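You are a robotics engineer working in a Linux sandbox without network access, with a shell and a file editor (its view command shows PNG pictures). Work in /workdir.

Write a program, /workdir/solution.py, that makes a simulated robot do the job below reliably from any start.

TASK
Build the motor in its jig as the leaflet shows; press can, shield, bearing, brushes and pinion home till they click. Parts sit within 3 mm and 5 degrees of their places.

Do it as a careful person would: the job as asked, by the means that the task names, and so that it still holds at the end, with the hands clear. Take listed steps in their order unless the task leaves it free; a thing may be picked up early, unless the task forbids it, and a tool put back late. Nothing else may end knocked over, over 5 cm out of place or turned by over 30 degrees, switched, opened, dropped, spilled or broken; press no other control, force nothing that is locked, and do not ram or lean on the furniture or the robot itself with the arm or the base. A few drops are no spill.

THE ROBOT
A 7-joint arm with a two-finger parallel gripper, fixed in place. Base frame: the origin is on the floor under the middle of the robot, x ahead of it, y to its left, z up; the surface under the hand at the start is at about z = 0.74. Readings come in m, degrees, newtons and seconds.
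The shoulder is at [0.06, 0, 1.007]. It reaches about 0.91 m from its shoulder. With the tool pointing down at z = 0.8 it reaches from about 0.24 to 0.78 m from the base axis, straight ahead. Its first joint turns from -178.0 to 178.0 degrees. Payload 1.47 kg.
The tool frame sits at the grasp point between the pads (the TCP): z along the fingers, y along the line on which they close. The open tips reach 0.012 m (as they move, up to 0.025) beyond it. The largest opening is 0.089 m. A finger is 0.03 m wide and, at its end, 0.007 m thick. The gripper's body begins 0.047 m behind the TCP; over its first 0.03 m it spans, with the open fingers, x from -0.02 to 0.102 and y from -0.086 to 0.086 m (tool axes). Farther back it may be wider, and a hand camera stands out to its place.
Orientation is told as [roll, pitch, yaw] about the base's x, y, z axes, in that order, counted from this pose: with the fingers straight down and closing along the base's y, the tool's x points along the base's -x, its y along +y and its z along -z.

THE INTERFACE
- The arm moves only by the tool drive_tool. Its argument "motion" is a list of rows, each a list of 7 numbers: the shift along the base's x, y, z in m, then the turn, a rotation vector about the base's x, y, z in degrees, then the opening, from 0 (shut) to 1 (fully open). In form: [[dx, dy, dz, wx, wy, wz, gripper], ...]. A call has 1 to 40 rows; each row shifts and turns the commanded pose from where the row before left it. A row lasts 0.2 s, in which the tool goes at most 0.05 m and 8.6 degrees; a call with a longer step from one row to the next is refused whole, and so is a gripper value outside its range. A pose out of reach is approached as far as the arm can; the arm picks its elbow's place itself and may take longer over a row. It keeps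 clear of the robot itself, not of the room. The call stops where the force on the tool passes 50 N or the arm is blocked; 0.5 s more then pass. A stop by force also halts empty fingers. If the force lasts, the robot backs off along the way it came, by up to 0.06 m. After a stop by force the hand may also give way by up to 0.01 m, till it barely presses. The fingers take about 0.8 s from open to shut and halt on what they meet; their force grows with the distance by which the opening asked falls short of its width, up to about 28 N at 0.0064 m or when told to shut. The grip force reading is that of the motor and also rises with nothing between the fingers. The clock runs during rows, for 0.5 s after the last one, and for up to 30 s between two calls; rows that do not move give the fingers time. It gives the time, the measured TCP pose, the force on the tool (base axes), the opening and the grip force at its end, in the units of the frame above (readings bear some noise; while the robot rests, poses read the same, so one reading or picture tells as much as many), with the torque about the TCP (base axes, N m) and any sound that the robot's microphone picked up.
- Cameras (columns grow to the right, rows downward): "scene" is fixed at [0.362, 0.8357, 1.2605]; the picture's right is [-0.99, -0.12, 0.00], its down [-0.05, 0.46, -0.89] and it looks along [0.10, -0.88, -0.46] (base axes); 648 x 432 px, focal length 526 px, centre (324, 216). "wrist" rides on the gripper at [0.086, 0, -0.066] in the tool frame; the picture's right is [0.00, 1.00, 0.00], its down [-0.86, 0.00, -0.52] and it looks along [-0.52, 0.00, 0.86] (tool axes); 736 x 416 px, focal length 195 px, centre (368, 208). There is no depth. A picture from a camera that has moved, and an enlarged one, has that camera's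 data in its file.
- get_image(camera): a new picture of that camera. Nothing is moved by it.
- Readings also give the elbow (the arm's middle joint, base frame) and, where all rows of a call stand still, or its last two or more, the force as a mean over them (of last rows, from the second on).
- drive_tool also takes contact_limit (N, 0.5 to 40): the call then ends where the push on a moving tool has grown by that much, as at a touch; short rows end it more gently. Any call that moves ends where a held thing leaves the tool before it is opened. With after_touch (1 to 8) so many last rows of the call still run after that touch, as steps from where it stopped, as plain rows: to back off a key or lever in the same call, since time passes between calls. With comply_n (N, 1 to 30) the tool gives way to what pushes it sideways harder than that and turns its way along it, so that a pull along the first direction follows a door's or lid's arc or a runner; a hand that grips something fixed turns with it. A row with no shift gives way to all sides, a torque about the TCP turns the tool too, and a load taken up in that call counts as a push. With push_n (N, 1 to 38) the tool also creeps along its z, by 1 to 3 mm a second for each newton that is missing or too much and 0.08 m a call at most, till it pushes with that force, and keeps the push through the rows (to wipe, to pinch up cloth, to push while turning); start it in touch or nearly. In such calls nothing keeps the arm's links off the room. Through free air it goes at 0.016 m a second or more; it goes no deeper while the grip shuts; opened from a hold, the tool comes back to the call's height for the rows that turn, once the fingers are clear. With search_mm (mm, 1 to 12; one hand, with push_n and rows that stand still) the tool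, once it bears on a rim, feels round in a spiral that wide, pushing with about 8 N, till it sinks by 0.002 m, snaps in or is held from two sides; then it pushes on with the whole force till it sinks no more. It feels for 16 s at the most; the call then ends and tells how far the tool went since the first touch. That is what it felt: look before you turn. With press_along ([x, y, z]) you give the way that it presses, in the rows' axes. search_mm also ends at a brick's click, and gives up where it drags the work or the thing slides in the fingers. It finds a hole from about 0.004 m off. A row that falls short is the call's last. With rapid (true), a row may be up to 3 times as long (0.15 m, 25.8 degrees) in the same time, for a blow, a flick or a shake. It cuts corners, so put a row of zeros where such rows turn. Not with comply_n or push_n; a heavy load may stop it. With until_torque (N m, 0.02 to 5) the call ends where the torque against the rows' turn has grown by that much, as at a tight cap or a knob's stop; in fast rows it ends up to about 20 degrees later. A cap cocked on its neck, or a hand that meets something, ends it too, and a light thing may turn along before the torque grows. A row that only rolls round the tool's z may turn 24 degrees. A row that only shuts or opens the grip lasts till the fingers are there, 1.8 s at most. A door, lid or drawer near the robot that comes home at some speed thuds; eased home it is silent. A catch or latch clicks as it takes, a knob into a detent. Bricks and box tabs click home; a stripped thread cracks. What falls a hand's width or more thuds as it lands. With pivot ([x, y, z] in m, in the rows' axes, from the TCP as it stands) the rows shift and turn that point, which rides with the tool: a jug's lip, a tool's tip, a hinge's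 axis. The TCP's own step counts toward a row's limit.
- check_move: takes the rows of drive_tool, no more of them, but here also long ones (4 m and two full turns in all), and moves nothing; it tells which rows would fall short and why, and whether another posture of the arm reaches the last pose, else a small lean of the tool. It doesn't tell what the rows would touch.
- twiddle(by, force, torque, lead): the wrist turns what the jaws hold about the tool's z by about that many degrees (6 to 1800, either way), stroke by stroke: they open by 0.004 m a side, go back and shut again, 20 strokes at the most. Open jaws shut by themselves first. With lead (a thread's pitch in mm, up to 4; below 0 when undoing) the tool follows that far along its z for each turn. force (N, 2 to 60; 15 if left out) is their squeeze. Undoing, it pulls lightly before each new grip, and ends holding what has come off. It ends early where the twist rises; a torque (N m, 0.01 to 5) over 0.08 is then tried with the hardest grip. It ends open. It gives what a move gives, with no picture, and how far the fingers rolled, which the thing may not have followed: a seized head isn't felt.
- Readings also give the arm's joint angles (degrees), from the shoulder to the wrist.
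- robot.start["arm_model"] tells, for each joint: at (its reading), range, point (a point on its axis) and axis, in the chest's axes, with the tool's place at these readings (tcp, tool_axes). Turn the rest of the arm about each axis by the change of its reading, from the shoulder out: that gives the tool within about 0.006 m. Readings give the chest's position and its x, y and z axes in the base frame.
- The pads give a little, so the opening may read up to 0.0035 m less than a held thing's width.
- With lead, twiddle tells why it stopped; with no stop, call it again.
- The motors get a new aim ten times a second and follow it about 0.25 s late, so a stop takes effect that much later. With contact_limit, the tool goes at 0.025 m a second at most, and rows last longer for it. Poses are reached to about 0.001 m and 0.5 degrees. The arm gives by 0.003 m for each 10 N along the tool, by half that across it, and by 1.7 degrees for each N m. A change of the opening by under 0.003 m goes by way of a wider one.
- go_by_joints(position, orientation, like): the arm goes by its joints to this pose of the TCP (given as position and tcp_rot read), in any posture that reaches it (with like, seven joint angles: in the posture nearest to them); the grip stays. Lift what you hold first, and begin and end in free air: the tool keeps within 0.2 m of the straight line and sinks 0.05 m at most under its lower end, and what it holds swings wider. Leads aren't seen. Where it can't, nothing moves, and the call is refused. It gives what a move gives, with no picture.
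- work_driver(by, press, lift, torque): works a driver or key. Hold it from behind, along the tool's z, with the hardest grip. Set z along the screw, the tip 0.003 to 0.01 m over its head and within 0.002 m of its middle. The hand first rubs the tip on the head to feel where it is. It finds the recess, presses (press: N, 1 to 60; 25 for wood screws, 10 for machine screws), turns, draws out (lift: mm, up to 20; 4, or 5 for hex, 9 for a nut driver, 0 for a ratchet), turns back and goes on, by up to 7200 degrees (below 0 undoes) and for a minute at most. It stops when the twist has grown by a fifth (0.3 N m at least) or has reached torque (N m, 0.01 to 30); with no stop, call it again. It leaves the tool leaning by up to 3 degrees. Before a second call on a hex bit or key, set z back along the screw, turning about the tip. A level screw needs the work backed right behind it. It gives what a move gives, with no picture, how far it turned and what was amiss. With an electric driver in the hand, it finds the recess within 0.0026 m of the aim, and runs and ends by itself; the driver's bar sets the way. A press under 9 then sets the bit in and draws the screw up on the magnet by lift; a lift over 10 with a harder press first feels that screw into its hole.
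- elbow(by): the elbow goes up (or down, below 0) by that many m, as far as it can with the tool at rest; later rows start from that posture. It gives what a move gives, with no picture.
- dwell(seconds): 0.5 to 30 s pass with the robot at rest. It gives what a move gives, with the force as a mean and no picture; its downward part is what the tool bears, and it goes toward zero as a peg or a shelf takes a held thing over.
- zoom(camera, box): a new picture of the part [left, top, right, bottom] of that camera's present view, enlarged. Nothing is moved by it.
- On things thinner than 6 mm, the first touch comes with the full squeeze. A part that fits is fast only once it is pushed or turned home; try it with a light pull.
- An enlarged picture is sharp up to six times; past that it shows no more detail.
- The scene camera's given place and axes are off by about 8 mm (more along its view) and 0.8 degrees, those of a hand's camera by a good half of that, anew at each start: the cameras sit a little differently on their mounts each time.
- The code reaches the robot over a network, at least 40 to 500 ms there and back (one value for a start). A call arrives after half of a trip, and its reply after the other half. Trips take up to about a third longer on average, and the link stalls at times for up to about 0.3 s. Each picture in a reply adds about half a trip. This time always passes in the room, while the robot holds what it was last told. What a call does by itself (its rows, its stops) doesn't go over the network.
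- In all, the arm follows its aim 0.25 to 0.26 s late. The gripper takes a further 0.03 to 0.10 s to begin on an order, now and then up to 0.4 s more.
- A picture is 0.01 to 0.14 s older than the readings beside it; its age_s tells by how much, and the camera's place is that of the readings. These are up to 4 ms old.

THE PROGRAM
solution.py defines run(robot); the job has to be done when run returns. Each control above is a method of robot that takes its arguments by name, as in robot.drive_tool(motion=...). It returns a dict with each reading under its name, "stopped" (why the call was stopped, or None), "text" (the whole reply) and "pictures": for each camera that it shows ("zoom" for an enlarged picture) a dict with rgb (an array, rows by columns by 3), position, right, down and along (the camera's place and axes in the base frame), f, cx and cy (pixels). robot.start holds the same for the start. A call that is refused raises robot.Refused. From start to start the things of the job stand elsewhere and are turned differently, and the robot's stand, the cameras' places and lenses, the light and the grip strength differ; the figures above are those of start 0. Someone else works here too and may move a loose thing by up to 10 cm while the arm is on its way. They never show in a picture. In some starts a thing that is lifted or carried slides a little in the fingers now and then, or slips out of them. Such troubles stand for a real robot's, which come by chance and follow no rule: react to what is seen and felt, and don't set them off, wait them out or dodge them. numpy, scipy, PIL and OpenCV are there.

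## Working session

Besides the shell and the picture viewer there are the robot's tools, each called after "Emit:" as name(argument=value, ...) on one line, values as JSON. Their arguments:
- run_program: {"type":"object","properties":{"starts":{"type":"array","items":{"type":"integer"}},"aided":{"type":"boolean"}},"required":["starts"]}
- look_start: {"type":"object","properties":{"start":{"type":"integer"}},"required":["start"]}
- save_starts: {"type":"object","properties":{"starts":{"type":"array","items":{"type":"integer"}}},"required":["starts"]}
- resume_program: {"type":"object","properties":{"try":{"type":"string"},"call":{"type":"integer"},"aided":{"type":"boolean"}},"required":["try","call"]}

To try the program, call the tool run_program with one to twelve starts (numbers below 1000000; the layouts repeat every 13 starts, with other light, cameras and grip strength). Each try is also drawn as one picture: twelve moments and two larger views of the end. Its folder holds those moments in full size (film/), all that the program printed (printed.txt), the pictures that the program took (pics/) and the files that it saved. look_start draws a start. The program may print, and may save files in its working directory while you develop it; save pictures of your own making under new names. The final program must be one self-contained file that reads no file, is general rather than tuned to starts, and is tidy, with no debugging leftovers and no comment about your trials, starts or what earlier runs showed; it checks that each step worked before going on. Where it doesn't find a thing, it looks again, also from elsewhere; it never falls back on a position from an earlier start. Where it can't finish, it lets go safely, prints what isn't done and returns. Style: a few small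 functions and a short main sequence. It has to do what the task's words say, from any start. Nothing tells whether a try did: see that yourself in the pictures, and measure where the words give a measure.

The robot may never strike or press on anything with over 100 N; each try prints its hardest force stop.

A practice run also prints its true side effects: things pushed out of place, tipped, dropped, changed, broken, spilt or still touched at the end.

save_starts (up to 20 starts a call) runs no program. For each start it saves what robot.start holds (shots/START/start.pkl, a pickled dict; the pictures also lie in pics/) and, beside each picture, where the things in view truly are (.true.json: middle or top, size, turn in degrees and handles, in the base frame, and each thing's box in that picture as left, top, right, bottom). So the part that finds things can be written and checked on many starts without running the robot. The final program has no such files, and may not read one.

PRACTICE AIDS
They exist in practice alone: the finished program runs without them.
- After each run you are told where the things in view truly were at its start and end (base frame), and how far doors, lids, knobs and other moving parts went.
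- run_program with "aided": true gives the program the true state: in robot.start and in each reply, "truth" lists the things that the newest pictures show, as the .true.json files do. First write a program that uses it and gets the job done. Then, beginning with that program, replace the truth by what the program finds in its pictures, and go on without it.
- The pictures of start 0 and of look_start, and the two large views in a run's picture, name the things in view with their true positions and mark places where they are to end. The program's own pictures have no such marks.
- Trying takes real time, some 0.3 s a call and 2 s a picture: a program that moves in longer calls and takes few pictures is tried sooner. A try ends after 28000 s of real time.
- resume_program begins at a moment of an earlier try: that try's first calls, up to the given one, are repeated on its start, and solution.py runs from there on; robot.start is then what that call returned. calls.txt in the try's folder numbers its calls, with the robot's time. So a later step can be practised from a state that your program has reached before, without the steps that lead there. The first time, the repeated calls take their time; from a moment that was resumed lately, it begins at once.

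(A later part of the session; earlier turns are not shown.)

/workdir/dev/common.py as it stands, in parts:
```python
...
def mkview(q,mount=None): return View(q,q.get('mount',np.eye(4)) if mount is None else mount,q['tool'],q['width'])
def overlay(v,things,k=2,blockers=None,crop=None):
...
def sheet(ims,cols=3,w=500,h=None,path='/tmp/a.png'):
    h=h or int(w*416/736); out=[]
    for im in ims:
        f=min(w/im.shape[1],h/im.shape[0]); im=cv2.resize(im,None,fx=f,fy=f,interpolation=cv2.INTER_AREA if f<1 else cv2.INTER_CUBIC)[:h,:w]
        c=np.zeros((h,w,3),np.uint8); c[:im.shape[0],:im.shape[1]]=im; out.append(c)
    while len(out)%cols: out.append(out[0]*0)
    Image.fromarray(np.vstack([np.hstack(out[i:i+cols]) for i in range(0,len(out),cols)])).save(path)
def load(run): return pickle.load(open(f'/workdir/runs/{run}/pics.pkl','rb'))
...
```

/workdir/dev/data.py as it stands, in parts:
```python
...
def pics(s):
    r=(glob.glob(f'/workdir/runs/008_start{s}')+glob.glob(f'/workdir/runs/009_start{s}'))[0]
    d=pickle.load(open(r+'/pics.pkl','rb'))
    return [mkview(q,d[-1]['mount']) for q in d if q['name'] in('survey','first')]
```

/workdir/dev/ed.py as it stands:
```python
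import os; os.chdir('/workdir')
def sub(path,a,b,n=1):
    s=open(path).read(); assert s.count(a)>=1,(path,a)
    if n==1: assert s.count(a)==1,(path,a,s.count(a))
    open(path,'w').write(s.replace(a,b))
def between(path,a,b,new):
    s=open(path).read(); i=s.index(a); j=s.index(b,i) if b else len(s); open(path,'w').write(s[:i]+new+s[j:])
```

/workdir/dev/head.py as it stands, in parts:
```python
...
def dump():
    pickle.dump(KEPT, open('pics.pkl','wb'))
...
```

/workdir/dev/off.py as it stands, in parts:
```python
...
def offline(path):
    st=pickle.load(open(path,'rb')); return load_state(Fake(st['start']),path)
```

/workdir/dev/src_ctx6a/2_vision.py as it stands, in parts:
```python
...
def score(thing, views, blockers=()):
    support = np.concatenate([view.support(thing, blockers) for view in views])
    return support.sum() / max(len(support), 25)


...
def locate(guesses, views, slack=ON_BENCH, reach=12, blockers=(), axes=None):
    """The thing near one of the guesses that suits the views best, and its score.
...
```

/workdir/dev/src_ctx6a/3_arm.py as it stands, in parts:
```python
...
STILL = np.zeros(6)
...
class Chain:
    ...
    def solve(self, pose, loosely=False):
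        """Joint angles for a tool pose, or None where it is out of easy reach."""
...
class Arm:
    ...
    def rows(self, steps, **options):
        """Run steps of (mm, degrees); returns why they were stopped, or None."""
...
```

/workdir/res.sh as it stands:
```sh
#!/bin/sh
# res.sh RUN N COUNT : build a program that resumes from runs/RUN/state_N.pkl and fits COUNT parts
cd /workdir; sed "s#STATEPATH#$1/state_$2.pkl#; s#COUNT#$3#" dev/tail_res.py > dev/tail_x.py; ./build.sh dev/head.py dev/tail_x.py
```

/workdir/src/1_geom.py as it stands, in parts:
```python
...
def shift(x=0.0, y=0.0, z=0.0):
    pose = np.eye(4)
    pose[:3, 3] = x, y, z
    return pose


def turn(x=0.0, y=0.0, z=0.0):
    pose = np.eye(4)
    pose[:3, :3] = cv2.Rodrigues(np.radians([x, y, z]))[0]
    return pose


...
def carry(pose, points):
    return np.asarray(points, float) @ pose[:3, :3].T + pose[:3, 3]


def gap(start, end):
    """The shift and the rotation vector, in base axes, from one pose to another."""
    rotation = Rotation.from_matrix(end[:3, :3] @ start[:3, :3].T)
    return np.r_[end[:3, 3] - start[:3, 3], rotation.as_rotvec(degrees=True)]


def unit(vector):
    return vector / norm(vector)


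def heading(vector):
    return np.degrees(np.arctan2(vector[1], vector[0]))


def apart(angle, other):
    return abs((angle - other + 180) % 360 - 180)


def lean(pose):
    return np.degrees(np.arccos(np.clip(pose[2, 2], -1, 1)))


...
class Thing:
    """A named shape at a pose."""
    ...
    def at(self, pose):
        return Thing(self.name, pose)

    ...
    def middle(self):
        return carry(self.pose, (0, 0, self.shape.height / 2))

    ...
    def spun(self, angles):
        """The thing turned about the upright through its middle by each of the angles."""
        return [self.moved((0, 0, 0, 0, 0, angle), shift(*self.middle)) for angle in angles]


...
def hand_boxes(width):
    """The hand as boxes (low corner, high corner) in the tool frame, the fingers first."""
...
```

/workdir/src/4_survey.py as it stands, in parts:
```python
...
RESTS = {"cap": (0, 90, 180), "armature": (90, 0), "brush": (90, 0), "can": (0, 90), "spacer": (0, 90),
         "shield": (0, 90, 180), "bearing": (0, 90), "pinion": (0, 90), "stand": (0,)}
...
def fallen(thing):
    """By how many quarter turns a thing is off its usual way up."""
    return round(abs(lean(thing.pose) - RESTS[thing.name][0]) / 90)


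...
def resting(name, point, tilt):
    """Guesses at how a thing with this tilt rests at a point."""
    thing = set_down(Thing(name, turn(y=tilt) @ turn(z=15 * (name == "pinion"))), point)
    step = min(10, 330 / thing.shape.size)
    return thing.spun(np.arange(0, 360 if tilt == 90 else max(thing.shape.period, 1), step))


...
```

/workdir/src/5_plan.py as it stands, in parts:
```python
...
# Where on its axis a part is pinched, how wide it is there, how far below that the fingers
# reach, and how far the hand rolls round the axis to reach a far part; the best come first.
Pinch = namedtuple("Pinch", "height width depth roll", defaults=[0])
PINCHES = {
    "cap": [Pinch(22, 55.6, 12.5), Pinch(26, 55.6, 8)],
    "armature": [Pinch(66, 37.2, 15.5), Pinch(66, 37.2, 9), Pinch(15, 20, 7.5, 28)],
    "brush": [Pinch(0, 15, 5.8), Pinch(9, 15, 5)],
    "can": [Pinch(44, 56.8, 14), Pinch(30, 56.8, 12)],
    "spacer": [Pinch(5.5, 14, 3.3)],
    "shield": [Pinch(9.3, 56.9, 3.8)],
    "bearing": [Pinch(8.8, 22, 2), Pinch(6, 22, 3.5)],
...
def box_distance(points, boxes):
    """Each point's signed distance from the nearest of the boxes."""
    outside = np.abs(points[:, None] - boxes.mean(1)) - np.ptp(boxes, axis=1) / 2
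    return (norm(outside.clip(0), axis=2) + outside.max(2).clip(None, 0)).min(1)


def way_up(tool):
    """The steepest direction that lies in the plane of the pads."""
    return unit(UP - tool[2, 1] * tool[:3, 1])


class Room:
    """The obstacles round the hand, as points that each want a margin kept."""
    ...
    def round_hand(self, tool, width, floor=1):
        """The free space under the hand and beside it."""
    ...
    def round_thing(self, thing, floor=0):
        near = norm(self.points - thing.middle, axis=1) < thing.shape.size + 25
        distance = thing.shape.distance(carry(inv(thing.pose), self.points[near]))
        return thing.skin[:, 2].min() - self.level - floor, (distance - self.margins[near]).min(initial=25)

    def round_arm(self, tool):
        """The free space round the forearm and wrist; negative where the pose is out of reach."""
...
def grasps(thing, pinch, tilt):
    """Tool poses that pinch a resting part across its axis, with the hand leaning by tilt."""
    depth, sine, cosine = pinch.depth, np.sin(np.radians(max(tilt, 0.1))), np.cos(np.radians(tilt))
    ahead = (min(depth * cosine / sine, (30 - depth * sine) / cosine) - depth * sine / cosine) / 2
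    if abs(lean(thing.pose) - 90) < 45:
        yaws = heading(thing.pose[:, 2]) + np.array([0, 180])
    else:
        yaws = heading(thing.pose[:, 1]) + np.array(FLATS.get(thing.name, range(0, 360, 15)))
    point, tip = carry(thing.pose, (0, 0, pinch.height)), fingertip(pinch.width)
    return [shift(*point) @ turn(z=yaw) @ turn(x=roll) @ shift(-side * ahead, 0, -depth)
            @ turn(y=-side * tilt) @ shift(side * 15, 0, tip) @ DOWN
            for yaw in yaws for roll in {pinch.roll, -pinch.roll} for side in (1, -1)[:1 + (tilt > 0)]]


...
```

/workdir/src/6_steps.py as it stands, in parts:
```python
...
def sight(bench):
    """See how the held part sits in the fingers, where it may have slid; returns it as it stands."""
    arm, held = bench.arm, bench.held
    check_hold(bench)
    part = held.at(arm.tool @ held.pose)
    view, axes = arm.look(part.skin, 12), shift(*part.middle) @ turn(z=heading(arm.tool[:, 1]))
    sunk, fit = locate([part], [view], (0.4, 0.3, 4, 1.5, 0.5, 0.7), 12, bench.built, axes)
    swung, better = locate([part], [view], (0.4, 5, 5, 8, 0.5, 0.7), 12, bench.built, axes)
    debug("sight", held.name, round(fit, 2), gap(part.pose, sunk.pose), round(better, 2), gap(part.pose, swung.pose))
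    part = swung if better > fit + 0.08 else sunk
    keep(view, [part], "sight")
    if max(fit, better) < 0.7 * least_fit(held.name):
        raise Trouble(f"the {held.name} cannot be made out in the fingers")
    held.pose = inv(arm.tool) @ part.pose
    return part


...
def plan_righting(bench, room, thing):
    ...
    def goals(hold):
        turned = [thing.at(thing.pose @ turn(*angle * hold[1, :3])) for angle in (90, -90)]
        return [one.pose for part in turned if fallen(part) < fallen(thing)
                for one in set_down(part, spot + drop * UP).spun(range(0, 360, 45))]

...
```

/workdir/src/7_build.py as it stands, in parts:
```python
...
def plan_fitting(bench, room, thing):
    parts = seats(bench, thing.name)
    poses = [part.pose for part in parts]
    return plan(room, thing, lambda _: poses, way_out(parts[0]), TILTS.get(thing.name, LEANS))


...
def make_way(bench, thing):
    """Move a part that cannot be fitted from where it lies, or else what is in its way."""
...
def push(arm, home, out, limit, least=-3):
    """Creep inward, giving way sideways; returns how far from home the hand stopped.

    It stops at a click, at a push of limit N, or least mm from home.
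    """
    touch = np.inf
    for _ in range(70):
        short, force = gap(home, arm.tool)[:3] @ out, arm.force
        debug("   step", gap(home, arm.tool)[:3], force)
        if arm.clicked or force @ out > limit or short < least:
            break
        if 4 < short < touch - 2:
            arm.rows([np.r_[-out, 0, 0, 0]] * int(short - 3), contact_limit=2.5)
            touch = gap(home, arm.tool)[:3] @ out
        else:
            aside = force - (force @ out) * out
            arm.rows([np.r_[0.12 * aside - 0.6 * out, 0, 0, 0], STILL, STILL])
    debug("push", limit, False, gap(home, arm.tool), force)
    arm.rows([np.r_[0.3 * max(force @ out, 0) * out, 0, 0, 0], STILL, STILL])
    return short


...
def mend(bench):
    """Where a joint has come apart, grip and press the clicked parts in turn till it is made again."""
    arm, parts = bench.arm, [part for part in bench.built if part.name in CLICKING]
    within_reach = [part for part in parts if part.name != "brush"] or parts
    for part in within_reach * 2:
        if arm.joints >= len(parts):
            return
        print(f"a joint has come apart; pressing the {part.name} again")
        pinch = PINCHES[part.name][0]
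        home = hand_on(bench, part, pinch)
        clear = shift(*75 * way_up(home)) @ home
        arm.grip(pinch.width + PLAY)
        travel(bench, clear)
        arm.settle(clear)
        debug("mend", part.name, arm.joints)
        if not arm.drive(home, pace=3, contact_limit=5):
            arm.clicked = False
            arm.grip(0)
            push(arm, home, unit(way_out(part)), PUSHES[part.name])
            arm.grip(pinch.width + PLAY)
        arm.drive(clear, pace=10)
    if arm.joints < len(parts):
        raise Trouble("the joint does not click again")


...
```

```bash
cd /workdir; awk '/STATE pinion/{f=1} f' runs/048_start68/log.txt | cut -c1-120 | head -30; awk '/STATE can 234/{f=1} /STATE can 243/{f=0} f' runs/048_start72/log.txt | cut -c1-150; cat dev/off.py
```

```text
STATE pinion 380 t 817.9 cpu 37
confirm pinion 0.68 [-0.99 -0.16  0.02  0.    0.   -2.17]
grip pinion 18.2 tilt 0 [-0.14  0.64  0.63  0.14  0.01 -0.38]
sight pinion 0.57 [-0.04  0.19 -0.42 -0.06  0.26  0.07] 0.57 [ 1.31  0.52  0.6   0.13 -0.61  0.01]
hover [ 0.26  0.07 -0.39  0.    0.07 -0.02]
   step [ 0.26  0.07 20.61] [-0.21  0.13 -0.22]
   [396] STOP stopped in row 11: the force on the tool changed by as much as was asked; the commanded pose now lies on t
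   step [ 1.16  1.37 13.41] [-0.3  0.5  0.5]
   step [ 0.06  1.17 13.41] [0.29 0.08 1.72]
   step [ 0.26  1.27 13.41] [-0.27  0.16  4.38]
   step [ 0.16  1.27 13.41] [ 0.14 -0.29  3.79]
   step [ 0.36  0.97 13.31] [-0.69  0.24  5.55]
   step [ 0.36  0.97 13.31] [-0.13  0.27  5.5 ]
   step [ 0.56  1.17 13.31] [-1.29 -0.54  7.08]
push 6 False [ 0.56  1.17 13.31 -0.07 -0.05 -0.02] [-1.29 -0.54  7.08]
   [404] STOP stopped in row 5: it sank and bears again, or is held from two sides; the commanded pose is now the measur
   [404] HEARD snap
push 6 True [-1.04  0.07 -0.29 -0.09  0.05 -0.02] [-0.39 -0.31  3.56]
   step [-1.04  0.07 -0.29] [-0.39 -0.31  3.56]
push 6 False [-1.04  0.07 -0.29 -0.09  0.05 -0.02] [-0.39 -0.31  3.56]
END cpu 38
STATE can 234 t 413.2 cpu 23
  tilts can [(0, np.float64(0.25), -32), (90, np.float64(0.66), 66)]
  id can 90 0.66 None 0.52 84
  tilts shield [(0, np.float64(0.15), -59)]
  id shield 0 0.15 None 0.0 84
TROUBLE there is no way to take the can to its place [ 622.4  287.5 1045.9]
STATE can 239 t 418.1 cpu 30
TROUBLE there is no way to take the can to its place [ 671.7  257.9 1045.3]
exec(open('/workdir/dev/common.py').read())
class Fake:
    Refused=Exception
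    def __init__(s,start): s.start=start
def offline(path):
    st=pickle.load(open(path,'rb')); return load_state(Fake(st['start']),path)
```

View /workdir/runs/048_start72/film.png

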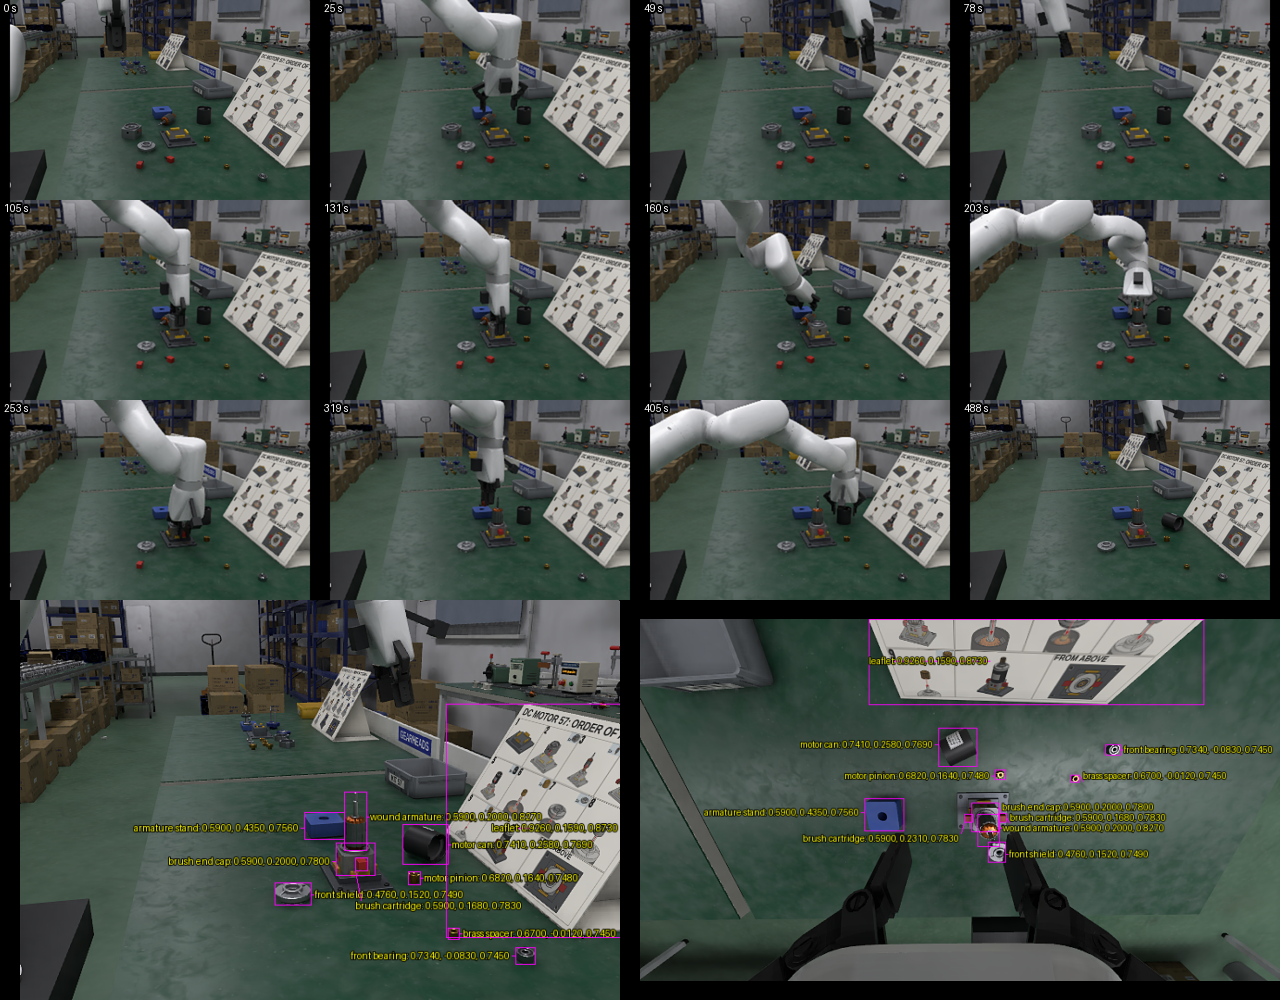

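```bash
cd /workdir; cat dev/common.py | head -20; cat > /tmp/t.py <<'E'
exec(open('/workdir/dev/off.py').read())
b=offline('/workdir/runs/048_start72/state_239.pkl')
can=[t for t in b.loose if t.name=='can'][0]; room=Room(b,can)
print(can.middle, can.pose[:3,2], heading(can.pose[:,2]), heading(can.middle))
w=b.walls; print(len(w), w.min(0), w.max(0))
for pinch in PINCHES['can']:
  for tilt in (0,15,30,45,58):
    for tool in grasps(can,pinch,tilt):
        way=60*way_up(tool)
        hs=[room.round_hand(shift(*way*p)@tool,pinch.width+pl) for p,pl in((0,0),(0,12),(.3,12),(1,12))]
        print(pinch.height,tilt,'self %.1f'%box_distance(carry(inv(tool),can.skin),hand_boxes(pinch.width)).min(),'under %.0f beside %.0f'%tuple(np.min(hs,0)),'arm %.0f %.0f'%(room.round_arm(tool),room.round_arm(shift(z=110)@tool)), 'j',None if (j:=b.arm.chain.solve(tool,True)) is None else j.round(), tool[:3,2].round(1))
E
python3 /tmp/t.py
```

```text
import pickle,glob,numpy as np,sys,time
src=''.join(open(f).read() for f in sorted(glob.glob('/workdir/src/[1-9]_*.py')))
src+=open("/workdir/dev/head.py").read()
exec(compile(src,'/workdir/solution.py','exec'))
from PIL import Image
np.set_printoptions(suppress=True,precision=2,linewidth=200)
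def mkview(q,mount=None): return View(q,q.get('mount',np.eye(4)) if mount is None else mount,q['tool'],q['width'])
def overlay(v,things,k=2,blockers=None,crop=None):
    im=cv2.resize(v.rgb,None,fx=k,fy=k,interpolation=cv2.INTER_CUBIC); allp=[]
    for t in things:
        bl=[b for b in (things if blockers is None else blockers) if b is not t]
        p,n=v.edges(t,bl)
        if len(p)==0: continue
        px=(v.project(carry(t.pose,p))+.5)*k-.5; su=v.support(t,bl); allp.append(px)
        for q,s in zip(px,su): cv2.circle(im,(int(q[0]*16),int(q[1]*16)),20,(0,255,0) if s>.4 else (255,255,0) if s>0 else (255,0,255),-1,cv2.LINE_AA,4)
    if crop and allp:
        a=np.vstack(allp); lo=(a.min(0)-crop).clip(0).astype(int); hi=(a.max(0)+crop).astype(int); im=im[lo[1]:hi[1],lo[0]:hi[0]]
    return im
def sheet(ims,cols=3,w=500,h=None,path='/tmp/a.png'):
    h=h or int(w*416/736); out=[]
[741.38 258.12 768.02] [-0.42  0.91 -0.  ] 114.70163877463148 19.196037071959406
1486 [824.3  -78.06 746.88] [ 916.24  384.8  1002.28]
44 0 self 0.0 under 13 beside 25 arm -1 -1 j None [ 0.  0. -1.]
44 0 self 0.0 under 13 beside 25 arm -1 -1 j None [ 0.  0. -1.]
44 15 self 0.0 under 13 beside 22 arm -1 -1 j None [-0.1  0.2 -1. ]
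44 15 self 0.0 under 13 beside 25 arm -1 -1 j None [ 0.1 -0.2 -1. ]
44 15 self 0.0 under 13 beside 25 arm -1 -1 j None [ 0.1 -0.2 -1. ]
44 15 self 0.0 under 13 beside 22 arm -1 -1 j None [-0.1  0.2 -1. ]
44 30 self 0.0 under 13 beside 15 arm -1 -1 j None [-0.2  0.5 -0.9]
44 30 self 0.0 under 13 beside 25 arm -1 -1 j None [ 0.2 -0.5 -0.9]
44 30 self 0.0 under 13 beside 25 arm -1 -1 j None [ 0.2 -0.5 -0.9]
44 30 self 0.0 under 13 beside 15 arm -1 -1 j None [-0.2  0.5 -0.9]
44 45 self 0.0 under -3 beside 6 arm -1 -1 j None [-0.3  0.6 -0.7]
44 45 self 0.0 under 13 beside 25 arm -1 -1 j None [ 0.3 -0.6 -0.7]
44 45 self 0.0 under -3 beside 24 arm -1 -1 j None [ 0.3 -0.6 -0.7]
44 45 self 0.0 under 13 beside 6 arm -1 -1 j None [-0.3  0.6 -0.7]
44 58 self 0.0 under -29 beside -9 arm -1 -1 j None [-0.4  0.8 -0.5]
44 58 self 0.0 under 13 beside 25 arm -1 -1 j None [ 0.4 -0.8 -0.5]
44 58 self 0.0 under -29 beside 25 arm -1 -1 j None [ 0.4 -0.8 -0.5]
44 58 self 0.0 under 13 beside -9 arm -1 -1 j None [-0.4  0.8 -0.5]
30 0 self 0.0 under 15 beside 22 arm -1 -1 j None [ 0.  0. -1.]
30 0 self 0.0 under 15 beside 22 arm -1 -1 j None [ 0.  0. -1.]
30 15 self 0.0 under 15 beside 17 arm -1 -1 j None [-0.1  0.2 -1. ]
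30 15 self 0.0 under 15 beside 25 arm -1 -1 j None [ 0.1 -0.2 -1. ]
30 15 self 0.0 under 15 beside 25 arm -1 -1 j None [ 0.1 -0.2 -1. ]
30 15 self 0.0 under 15 beside 17 arm -1 -1 j None [-0.1  0.2 -1. ]
30 30 self 0.0 under 15 beside 11 arm -1 -1 j None [-0.2  0.5 -0.9]
30 30 self 0.0 under 15 beside 25 arm -1 -1 j None [ 0.2 -0.5 -0.9]
30 30 self 0.0 under 15 beside 25 arm -1 -1 j None [ 0.2 -0.5 -0.9]
30 30 self 0.0 under 15 beside 11 arm -1 -1 j None [-0.2  0.5 -0.9]
30 45 self 0.0 under -1 beside 2 arm -1 -1 j None [-0.3  0.6 -0.7]
30 45 self 0.0 under 15 beside 25 arm -1 -1 j None [ 0.3 -0.6 -0.7]
30 45 self 0.0 under -1 beside 25 arm -1 -1 j None [ 0.3 -0.6 -0.7]
30 45 self 0.0 under 15 beside 2 arm -1 -1 j None [-0.3  0.6 -0.7]
30 58 self 0.0 under -27 beside -12 arm -1 -1 j None [-0.4  0.8 -0.5]
30 58 self 0.0 under 15 beside 25 arm -1 -1 j None [ 0.4 -0.8 -0.5]
30 58 self 0.0 under -27 beside 25 arm -1 -1 j None [ 0.4 -0.8 -0.5]
30 58 self 0.0 under 15 beside -12 arm -1 -1 j None [-0.4  0.8 -0.5]
```

```bash
cd /workdir; nproc; free -g | head -2; cat > dev/mc.py <<'E'
# mc.py N [seed] [only failed cases of file]: planner coverage on simulated drops
import os; os.environ['OMP_NUM_THREADS']=os.environ['OPENBLAS_NUM_THREADS']='1'
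exec(open('/workdir/dev/off.py').read())
import re, multiprocessing as mp
debug=lambda *a: None
STATES=[]
for d in sorted(glob.glob('/workdir/runs/046_*'))+['/workdir/runs/040_start51']:
    seen=set()
    for l in open(d+'/log.txt'):
        if l.startswith('STATE'):
            w=l.split()
            if w[1] not in seen: seen.add(w[1]); STATES.append((f'{d}/state_{w[2]}.pkl',w[1]))
MOVES=[]
def move_aside(bench,thing,move): MOVES.append(thing.name[:3]+str(round(lean(move.goal)))); thing.pose=move.goal
def make(seed):
    rng=np.random.default_rng(seed); path,name=STATES[rng.integers(len(STATES))]; b=offline(path)
    cands=[t for t in b.loose if t.name==name]
    if not cands: return None
    t=cands[0]; o=t.middle.copy(); tilt=rng.choice(RESTS[name],p={2:[.35,.65],3:[.5,.2,.3]}[len(RESTS[name])]) if name not in('armature','brush') else (90 if name=='armature' else rng.choice([90,0],p=[.8,.2]))
    for _ in range(100):
        p=o+(b.jig.middle-o)*rng.uniform(0,.8)+np.r_[rng.normal(0,35,2),0]; p[2]=b.level
        g=resting(name,p,tilt); g=g[0].spun([rng.uniform(0,360)])[0]; t.pose=g.pose
        if Room(b,t).round_thing(t)[1]>-1: return b,t,path,tilt
def case(seed):
    m=make(seed)
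    if m is None: return None
    b,t,path,tilt=m; MOVES.clear(); t0=time.process_time(); p=t.middle.copy(); near=min((Room(b,t).round_thing(t)[1],25)); ax=apart(heading(t.pose[:,2]),heading(p)); res='loop'
    for k in range(8):
        if not fallen(t) and plan_fitting(b,Room(b,t),t): res='ok'; break
        try: make_way(b,t)
        except Trouble: res='none'; break
    return seed,res,t.name,int(tilt),f'r={norm(p[:2]):.0f} jig={carry(inv(b.jig.pose),p)[:2].round()} near={near:.0f} ax={ax:.0f} {MOVES} cpu={time.process_time()-t0:.0f}'
if __name__=='__main__':
    seeds=range(int(sys.argv[1]),int(sys.argv[2])) if sys.argv[1]!='redo' else [r[0] for r in pickle.load(open(sys.argv[2],'rb')) if r[1]!='ok']
    with mp.Pool(os.cpu_count()) as P: R=[r for r in P.map(case,seeds,1) if r]
    pickle.dump(R,open(sys.argv[3],'wb'))
    import collections; c=collections.defaultdict(lambda:[0,0])
    for r in R: c[r[2],r[3]][1]+=1; c[r[2],r[3]][0]+=r[1]!='ok'
    print({f'{k[0]}{k[1]}':f'{v[0]}/{v[1]}' for k,v in sorted(c.items())})
    for r in sorted(R,key=lambda r:r[2:4]):
        if r[1]!='ok': print(*r)
E
time python3 dev/mc.py 0 300 /tmp/mc0.pkl
```

```text
2
               total        used        free      shared  buff/cache   available
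Mem:               3           0           3           0           0           3
Still running in the background as job /tmp/bash_jobs.1000/2217c2426478 (pid 5181).
```

```bash
cat /tmp/bash_jobs.1000/2217c2426478/stdout | cut -c1-600 | head -70; tail -4 /tmp/bash_jobs.1000/2217c2426478/stderr
```

```text
2
               total        used        free      shared  buff/cache   available
Mem:               3           0           3           0           0           3
{'armature90': '3/42', 'bearing0': '0/14', 'bearing90': '0/28', 'brush0': '0/11', 'brush90': '4/24', 'can0': '0/9', 'can90': '0/27', 'cap0': '0/17', 'cap90': '0/10', 'cap180': '0/10', 'pinion0': '0/10', 'pinion90': '4/19', 'shield0': '0/13', 'shield90': '1/12', 'shield180': '0/11', 'spacer0': '0/9', 'spacer90': '4/34'}
1 none armature 90 r=904 jig=[132. 304.] near=25 ax=77 [] cpu=2
135 none armature 90 r=838 jig=[ 95. 248.] near=16 ax=87 [] cpu=2
246 none armature 90 r=844 jig=[ 97. 213.] near=25 ax=113 [] cpu=2
164 none brush 90 r=587 jig=[-16. -78.] near=6 ax=25 [] cpu=0
215 none brush 90 r=603 jig=[-12.  -8.] near=-0 ax=1 [] cpu=0
220 none brush 90 r=609 jig=[-13.   4.] near=-0 ax=116 [] cpu=0
295 none brush 90 r=629 jig=[22. -5.] near=-0 ax=102 [] cpu=0
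100 none pinion 90 r=665 jig=[-9. 12.] near=-0 ax=50 [] cpu=1
201 none pinion 90 r=615 jig=[ 10. -15.] near=-0 ax=174 [] cpu=1
206 none pinion 90 r=608 jig=[-13.   2.] near=-0 ax=9 [] cpu=1
288 none pinion 90 r=613 jig=[5. 1.] near=-0 ax=25 [] cpu=1
175 none shield 90 r=814 jig=[142.  27.] near=25 ax=97 [] cpu=3
18 none spacer 90 r=700 jig=[-33. 184.] near=4 ax=159 [] cpu=0
112 none spacer 90 r=598 jig=[-13.   6.] near=-0 ax=164 [] cpu=1
174 none spacer 90 r=548 jig=[  4. -28.] near=-0 ax=173 [] cpu=1
210 none spacer 90 r=595 jig=[-15.   2.] near=-0 ax=171 [] cpu=1

real	9m55.164s
user	19m26.545s
sys	0m1.965s
```

```bash
cd /workdir; awk '/STATE pinion/{f=1} f' runs/048_start73/log.txt | cut -c1-130 | head -5; cat > /tmp/t.py <<'E'
exec(open('/workdir/dev/common.py').read())
TRUE={0:71,1:100,2:84,3:-144,4:55,5:-23,6:157,7:8,8:-170,9:-26,10:-140,11:100,12:24}
ims=[]
for d in sorted(glob.glob('/workdir/runs/04[68]_*')):
    s=int(d.split('start')[-1]); K=pickle.load(open(d+'/pics.pkl','rb'))
    ks=[k for k in K if k['name']=='confirm' and k['things'][0][0]=='pinion']
    if not ks: continue
    k=ks[0]; v=mkview(k); t=Thing(*k['things'][0]); e=lambda t:round((heading(t.pose[:,0])-TRUE[s%13]+15)%30-15)
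    idk=[q for q in K if q['name']=='id' and q['things'] and q['things'][0][0]=='pinion'][0]
    best,fit=locate(t.spun(range(0,30,5)),[v],reach=5)
    sc=[score(x,[v]) for x in t.spun(range(0,30,3))]
    print(s,'id',e(Thing(*idk['things'][0])),'confirm',e(t),'multi',e(best),round(fit,2),np.round(sc,2))
    if s in(73,68,60): ims.append(overlay(v,[t],2,crop=40))
sheet(ims,3,400,400)
E
python3 /tmp/t.py
```

```text
STATE pinion 369 t 699.6 cpu 43
confirm pinion 0.71 [-0.79  1.04  0.02 -0.    0.01 -0.6 ]
grip pinion 18.7 tilt 0 [ 0.13 -0.52 -0.37  0.07 -0.42  0.08]
sight pinion 0.48 [-0.11  0.36  0.05 -0.27  0.38 -0.04] 0.48 [ 0.45  0.54  0.5  -0.21  0.05 -0.03]
hover [ 0.35  0.41 -0.22 -0.2   0.09 -0.22]
52 id -2 confirm -1 multi 0 0.71 [0.71 0.66 0.57 0.48 0.43 0.47 0.46 0.47 0.5  0.62]
53 id 0 confirm -3 multi -3 0.64 [0.64 0.64 0.58 0.46 0.4  0.42 0.44 0.39 0.46 0.53]
54 id 0 confirm -2 multi -3 0.64 [0.63 0.64 0.58 0.44 0.43 0.43 0.42 0.4  0.45 0.53]
55 id 0 confirm -1 multi -3 0.66 [0.68 0.63 0.51 0.44 0.41 0.44 0.42 0.43 0.46 0.59]
56 id -1 confirm -2 multi -2 0.61 [0.61 0.61 0.56 0.43 0.39 0.42 0.4  0.37 0.43 0.52]
57 id -1 confirm -2 multi -2 0.66 [0.66 0.67 0.61 0.46 0.4  0.44 0.44 0.41 0.45 0.59]
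58 id -3 confirm -2 multi -2 0.72 [0.72 0.69 0.61 0.52 0.45 0.48 0.49 0.49 0.51 0.62]
59 id 0 confirm -2 multi -1 0.66 [0.64 0.63 0.58 0.46 0.41 0.43 0.42 0.38 0.45 0.53]
60 id 1 confirm -2 multi -2 0.64 [0.64 0.65 0.57 0.46 0.42 0.42 0.43 0.41 0.44 0.54]
61 id 0 confirm 0 multi 0 0.62 [0.62 0.58 0.5  0.4  0.38 0.44 0.41 0.4  0.48 0.58]
62 id 1 confirm 2 multi -2 0.75 [0.75 0.67 0.53 0.48 0.52 0.51 0.51 0.58 0.71 0.75]
63 id 0 confirm -1 multi 2 0.6 [0.61 0.6  0.53 0.4  0.36 0.4  0.4  0.39 0.42 0.53]
68 id -1 confirm -3 multi -3 0.68 [0.68 0.68 0.62 0.52 0.45 0.45 0.47 0.44 0.46 0.58]
73 id 0 confirm -1 multi -1 0.71 [0.71 0.67 0.58 0.48 0.46 0.48 0.47 0.45 0.52 0.62]
```

View /tmp/a.png

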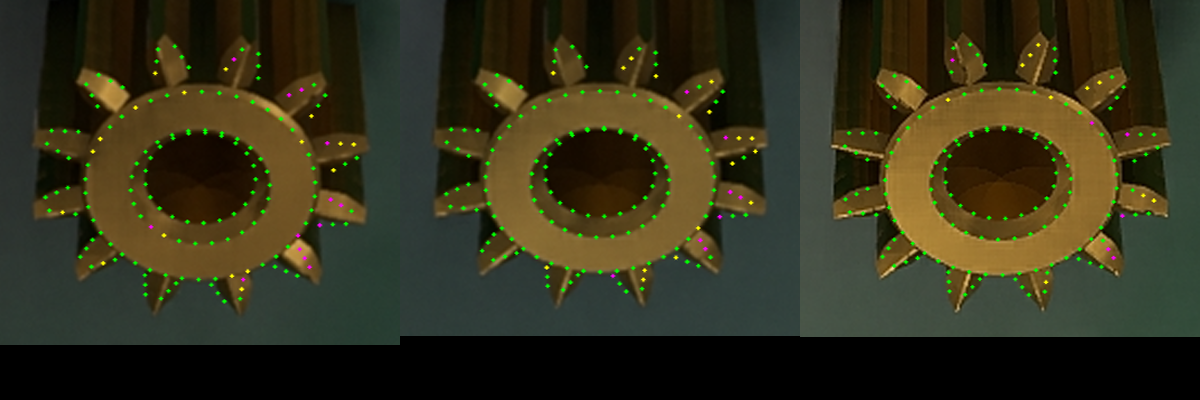

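```bash
cd /workdir; cp -r src dev/src_047; python3 - <<'E'
exec(open('dev/ed.py').read())
p='src/6_steps.py'
sub(p,'''    sunk, fit = locate([part], [view], (0.4, 0.3, 4, 1.5, 0.5, 0.7), 12, bench.built, axes)
    swung, better = locate([part], [view], (0.4, 5, 5, 8, 0.5, 0.7), 12, bench.built, axes)
''','''    guesses = part.spun(range(-15, 15, 3)) if held.name == "pinion" else [part]
    sunk, fit = locate(guesses, [view], (0.4, 0.3, 4, 1.5, 0.5, 0.7), 12, bench.built, axes)
    swung, better = locate(guesses, [view], (0.4, 5, 5, 8, 0.5, 0.7), 12, bench.built, axes)
''')
sub(p,'''        turned = [thing.at(thing.pose @ turn(*angle * hold[1, :3])) for angle in (90, -90)]
''','''        hinge = unit((thing.pose @ inv(hold))[:3, 1] * (1, 1, 0))
        turned = [thing.at(turn(*angle * hinge) @ thing.pose) for angle in (90, -90)]
''')
p='src/5_plan.py'
sub(p,'''    "armature": [Pinch(66, 37.2, 15.5), Pinch(66, 37.2, 9), Pinch(15, 20, 7.5, 28)],
''','''    "armature": [Pinch(66, 37.2, 15.5), Pinch(66, 37.2, 9), Pinch(15, 20, 7.5, 28), Pinch(66, 37.2, 4, 25),
                 Pinch(15, 20, 4, 38)],
''')
sub(p,'Pinch(30, 56.8, 12)],','Pinch(30, 56.8, 12), Pinch(30, 56.8, 10, 20), Pinch(30, 56.8, 5, 33)],')
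sub(p,'[Pinch(9.3, 56.9, 3.8)],','[Pinch(9.3, 56.9, 3.8), Pinch(9.3, 56.9, 7, 28)],')
sub(p,'''        yaws = heading(thing.pose[:, 2]) + np.array([0, 180])
    else:
''','''        yaws = heading(thing.pose[:, 2]) + np.array([0, 180])
    elif pinch.roll:
        yaws = []
    else:
''')
sub(p,"to reach a far part; the best","to reach a far, lying part; the best")
p='src/7_build.py'
sub(p,'''        short, force = gap(home, arm.tool)[:3] @ out, arm.force
''','''        off, force = gap(home, arm.tool)[:3], arm.force
        short = off @ out
''')
sub(p,'''            aside = force - (force @ out) * out
            arm.rows([np.r_[0.12 * aside - 0.6 * out, 0, 0, 0], STILL, STILL])
''','''            aside = 0.12 * force - 0.5 * off * (short > 7)
            arm.rows([np.r_[aside - (aside @ out + 0.6) * out, 0, 0, 0], STILL, STILL])
''')
sub(p,'''    It stops at a click, at a push of limit N, or least mm from home.
''','''    While still far out it also steers back onto the axis. It stops at a click, at a push of
    limit N, or least mm from home.
''')
sub(p,"for part in within_reach * 2:","for part in within_reach * 3:")
E
cat > /tmp/t.py <<'E'
exec(open('/workdir/dev/common.py').read())
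END={52:121,53:153,54:122,55:-117,56:-88,57:2,58:-152,59:62,60:-118,61:120,62:-62,63:121,68:-88,73:-112}
for d in sorted(glob.glob('/workdir/runs/04[68]_*')):
    s=int(d.split('start')[-1]); K=pickle.load(open(d+'/pics.pkl','rb'))
    ks=[k for k in K if k['name']=='sight' and k['things'][0][0]=='pinion']
    if not ks: continue
    k=ks[-1]; v=mkview(k); part=Thing(*k['things'][0]); axes=shift(*part.middle)@turn(z=heading(v.tool[:,1]))
    t,fit=locate(part.spun(range(-15,15,3)),[v],(0.4,0.3,4,1.5,0.5,0.7),12,(),axes)
    print(s,'end err',(END[s]+15)%30-15,'seen',gap(part.pose,t.pose).round(1),round(fit,2),round(score(part,[v]),2))
E
python3 /tmp/t.py; time python3 dev/mc.py redo /tmp/mc0.pkl /tmp/mc1.pkl | grep -v "near=-0"; cat > /tmp/t2.py <<'E'
exec(open('/workdir/dev/mc.py').read().split("if __name__")[0])
b=offline('/workdir/runs/048_start72/state_239.pkl'); t=[t for t in b.loose if t.name=='can'][0]
for k in range(4):
    if not fallen(t) and plan_fitting(b,Room(b,t),t): print('ok',MOVES); break
    make_way(b,t)
E
python3 /tmp/t2.py
```

```text
52 end err 1 seen [ 0.  -0.   0.   0.  -0.1  3. ] 0.61 0.6
53 end err 3 seen [ 0.   0.   0.   0.  -0.1  0.1] 0.6 0.59
54 end err 2 seen [-0.  -0.   0.  -0.1 -0.   2.9] 0.6 0.58
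55 end err 3 seen [ 0.  -0.   0.  -0.  -0.  -0.1] 0.63 0.63
56 end err 2 seen [-0.   0.   0.  -0.   0.1  3.1] 0.59 0.59
57 end err 2 seen [ 0.   0.   0.  -0.   0.   0.1] 0.61 0.61
58 end err -2 seen [-0.  -0.  -0.   0.  -0.1  0. ] 0.61 0.61
59 end err 2 seen [0.  0.  0.  0.  0.  3.1] 0.59 0.59
60 end err 2 seen [ 0.  -0.   0.  -0.1  0.   0. ] 0.56 0.56
61 end err 0 seen [-0. -0. -0.  0. -0.  0.] 0.6 0.6
62 end err -2 seen [ 0.  0.  0.  0.  0. -3.] 0.62 0.6
63 end err 1 seen [ 0.   0.   0.  -0.  -0.1  2.9] 0.57 0.56
68 end err 2 seen [ 0.   0.   0.1 -0.   0.   5.9] 0.58 0.57
73 end err 8 seen [ 0.   0.   0.  -0.1  0.1  6.2] 0.6 0.48
{'armature90': '0/3', 'brush90': '4/4', 'pinion90': '4/4', 'shield90': '0/1', 'spacer90': '4/4'}
164 none brush 90 r=587 jig=[-16. -78.] near=6 ax=25 [] cpu=0
18 none spacer 90 r=700 jig=[-33. 184.] near=4 ax=159 [] cpu=0
ok ['can0']
real	0m27.662s
user	0m48.098s
sys	0m0.241s
```

```bash
cd /workdir; python3 - <<'E'
exec(open('dev/ed.py').read())
sub('src/6_steps.py','part.spun(range(-15, 15, 3)) if held.name == "pinion" else [part]','part.spun((0, -10, 10)) if held.name == "pinion" else [part]')
E
sed -i 's/part.spun(range(-15,15,3))/part.spun((0,-10,10))/' /tmp/t.py; python3 /tmp/t.py | awk '{printf "%s:%s/%s  ", $1,$4,$(NF-2)}'; echo; ./res.sh 048_start72 239 5
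```

```text
52:1/-0.1]  53:3/0.1]  54:2/0.1]  55:3/-0.1]  56:2/-0.1]  57:2/0.1]  58:-2/]  59:2/]  60:2/]  61:0/0.]  62:-2/]  63:1/-0.1]  68:2/0.]  73:8/]  
```

Emit:
resume_program(try="048_start72", call=239)

```text
start 72: the program ran to its end; ended at 1017 s after 287 calls; force stops 0; side effects: none; picture: runs/049_start72/film.png
truly, at the start (base frame, m): brush end cap middle [0.443, 0.261, 0.76], turned -125.0 degrees; wound armature middle [0.59, 0.342, 0.759], turned -43.0 degrees; brass spacer middle [0.67, -0.012, 0.745], turned 16.0 degrees; motor can middle [0.735, 0.329, 0.77], turned 138.0 degrees; front shield middle [0.476, 0.152, 0.749], turned 74.0 degrees; front bearing middle [0.734, -0.083, 0.745], turned 144.0 degrees; brush cartridge middle [0.526, 0.061, 0.747], turned 32.0 degrees; brush cartridge middle [0.442, 0.05, 0.747], turned -30.0 degrees; motor pinion middle [0.682, 0.164, 0.748], turned 8.0 degrees
truly, at the end (base frame, m): brush end cap middle [0.59, 0.2, 0.78], turned -90.0 degrees; wound armature middle [0.59, 0.2, 0.827], turned -23.0 degrees; motor can middle [0.59, 0.2, 0.824], turned -90.0 degrees; front shield middle [0.59, 0.2, 0.859], turned -89.0 degrees; front bearing middle [0.59, 0.2, 0.868], turned -115.0 degrees; brush cartridge middle [0.59, 0.168, 0.783], turned 0.0 degrees; brush cartridge middle [0.59, 0.231, 0.783], turned -180.0 degrees; motor pinion middle [0.59, 0.2, 0.886], turned 62.0 degrees; armature stand middle [0.59, 0.435, 0.756], turned -90.0 degrees; leaflet middle [0.926, 0.159, 0.873], turned -92.0 degrees
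a move was stopped in row 30: the held thing left the tool; the commanded pose is now the measured one
a move was stopped in row 7: the held thing left the tool; the commanded pose is now the measured one
the shield is no longer where it was
```

```bash
cd /workdir; python3 dev/summ.py 049
```

```text
049_start72 | can@239 MOVE:can t60 | can@254 MOVE:can t58 !!a move was stopped in row 30: the held thing left the tool; the comman[404, 297, 851] | can@275 MOVE:can t58 | can@297 MOVE:can t58 !!a move was stopped in row 7: the held thing left the tool; the command[418, 303, 873] | can@314 MOVE:can t58 | can@335 *snap p0.3 | spacer@372 t15 p0.1 | shield@402 !!the shield is no longer where it was [476, 152, 804] | shield@411 p3.8 T *snap p0.1 | bearing@452 p3.6 T *snap p0.0 | pinion@492 *snap p0.4 END cpu 25
```

```bash
cd /workdir && cat final.sh && cat build.sh && ls src dev | head -60 && wc -l src/*.py
```

```text
#!/bin/sh
# the finished program: the sources without their logging lines
cd /workdir; cat src/[1-9]_*.py | grep -v '^ *\(debug\|keep\)(' > solution.py
#!/bin/sh
cd /workdir; cat src/[1-9]_*.py "$@" > solution.py
dev:
calls.py
common.py
data.py
ed.py
eng.py
final_047.py
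head.py
kin.py
m1.pkl
m_jig.py
m_jig2.py
m_p2.py
m_p3.py
m_parts.py
mc.py
off.py
par10.pkl
show.py
solution_030.py
solution_030b.py
src_047
src_ctx3
src_ctx4
src_ctx6a
summ.py
t1.py
t10.py
t11.py
t12.py
t13.py
t2.py
t20.py
t21.py
t3.py
t4.py
t5.py
t6.py
t7.py
t8.py
t9.py
t_hand.py
tail_full.py
tail_invert.py
tail_pull.py
tail_res.py
tail_survey.py
tail_x.py
tri0.py
x_common.py
x_lib.py
x_pull.py

src:
1_geom.py
2_vision.py
3_arm.py
4_survey.py
5_plan.py
6_steps.py
  297 src/1_geom.py
  199 src/2_vision.py
  169 src/3_arm.py
  236 src/4_survey.py
  134 src/5_plan.py
  216 src/6_steps.py
  260 src/7_build.py
   12 src/9_run.py
 1523 total
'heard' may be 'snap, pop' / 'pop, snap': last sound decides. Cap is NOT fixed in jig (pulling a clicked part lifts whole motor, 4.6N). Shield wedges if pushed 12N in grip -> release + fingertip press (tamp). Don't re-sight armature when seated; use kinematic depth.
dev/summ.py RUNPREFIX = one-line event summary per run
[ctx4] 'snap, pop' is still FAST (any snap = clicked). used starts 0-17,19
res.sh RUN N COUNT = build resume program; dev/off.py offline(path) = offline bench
dev/ed.py: sub(path,a,b), between(path,a,b,new) edit helpers
```

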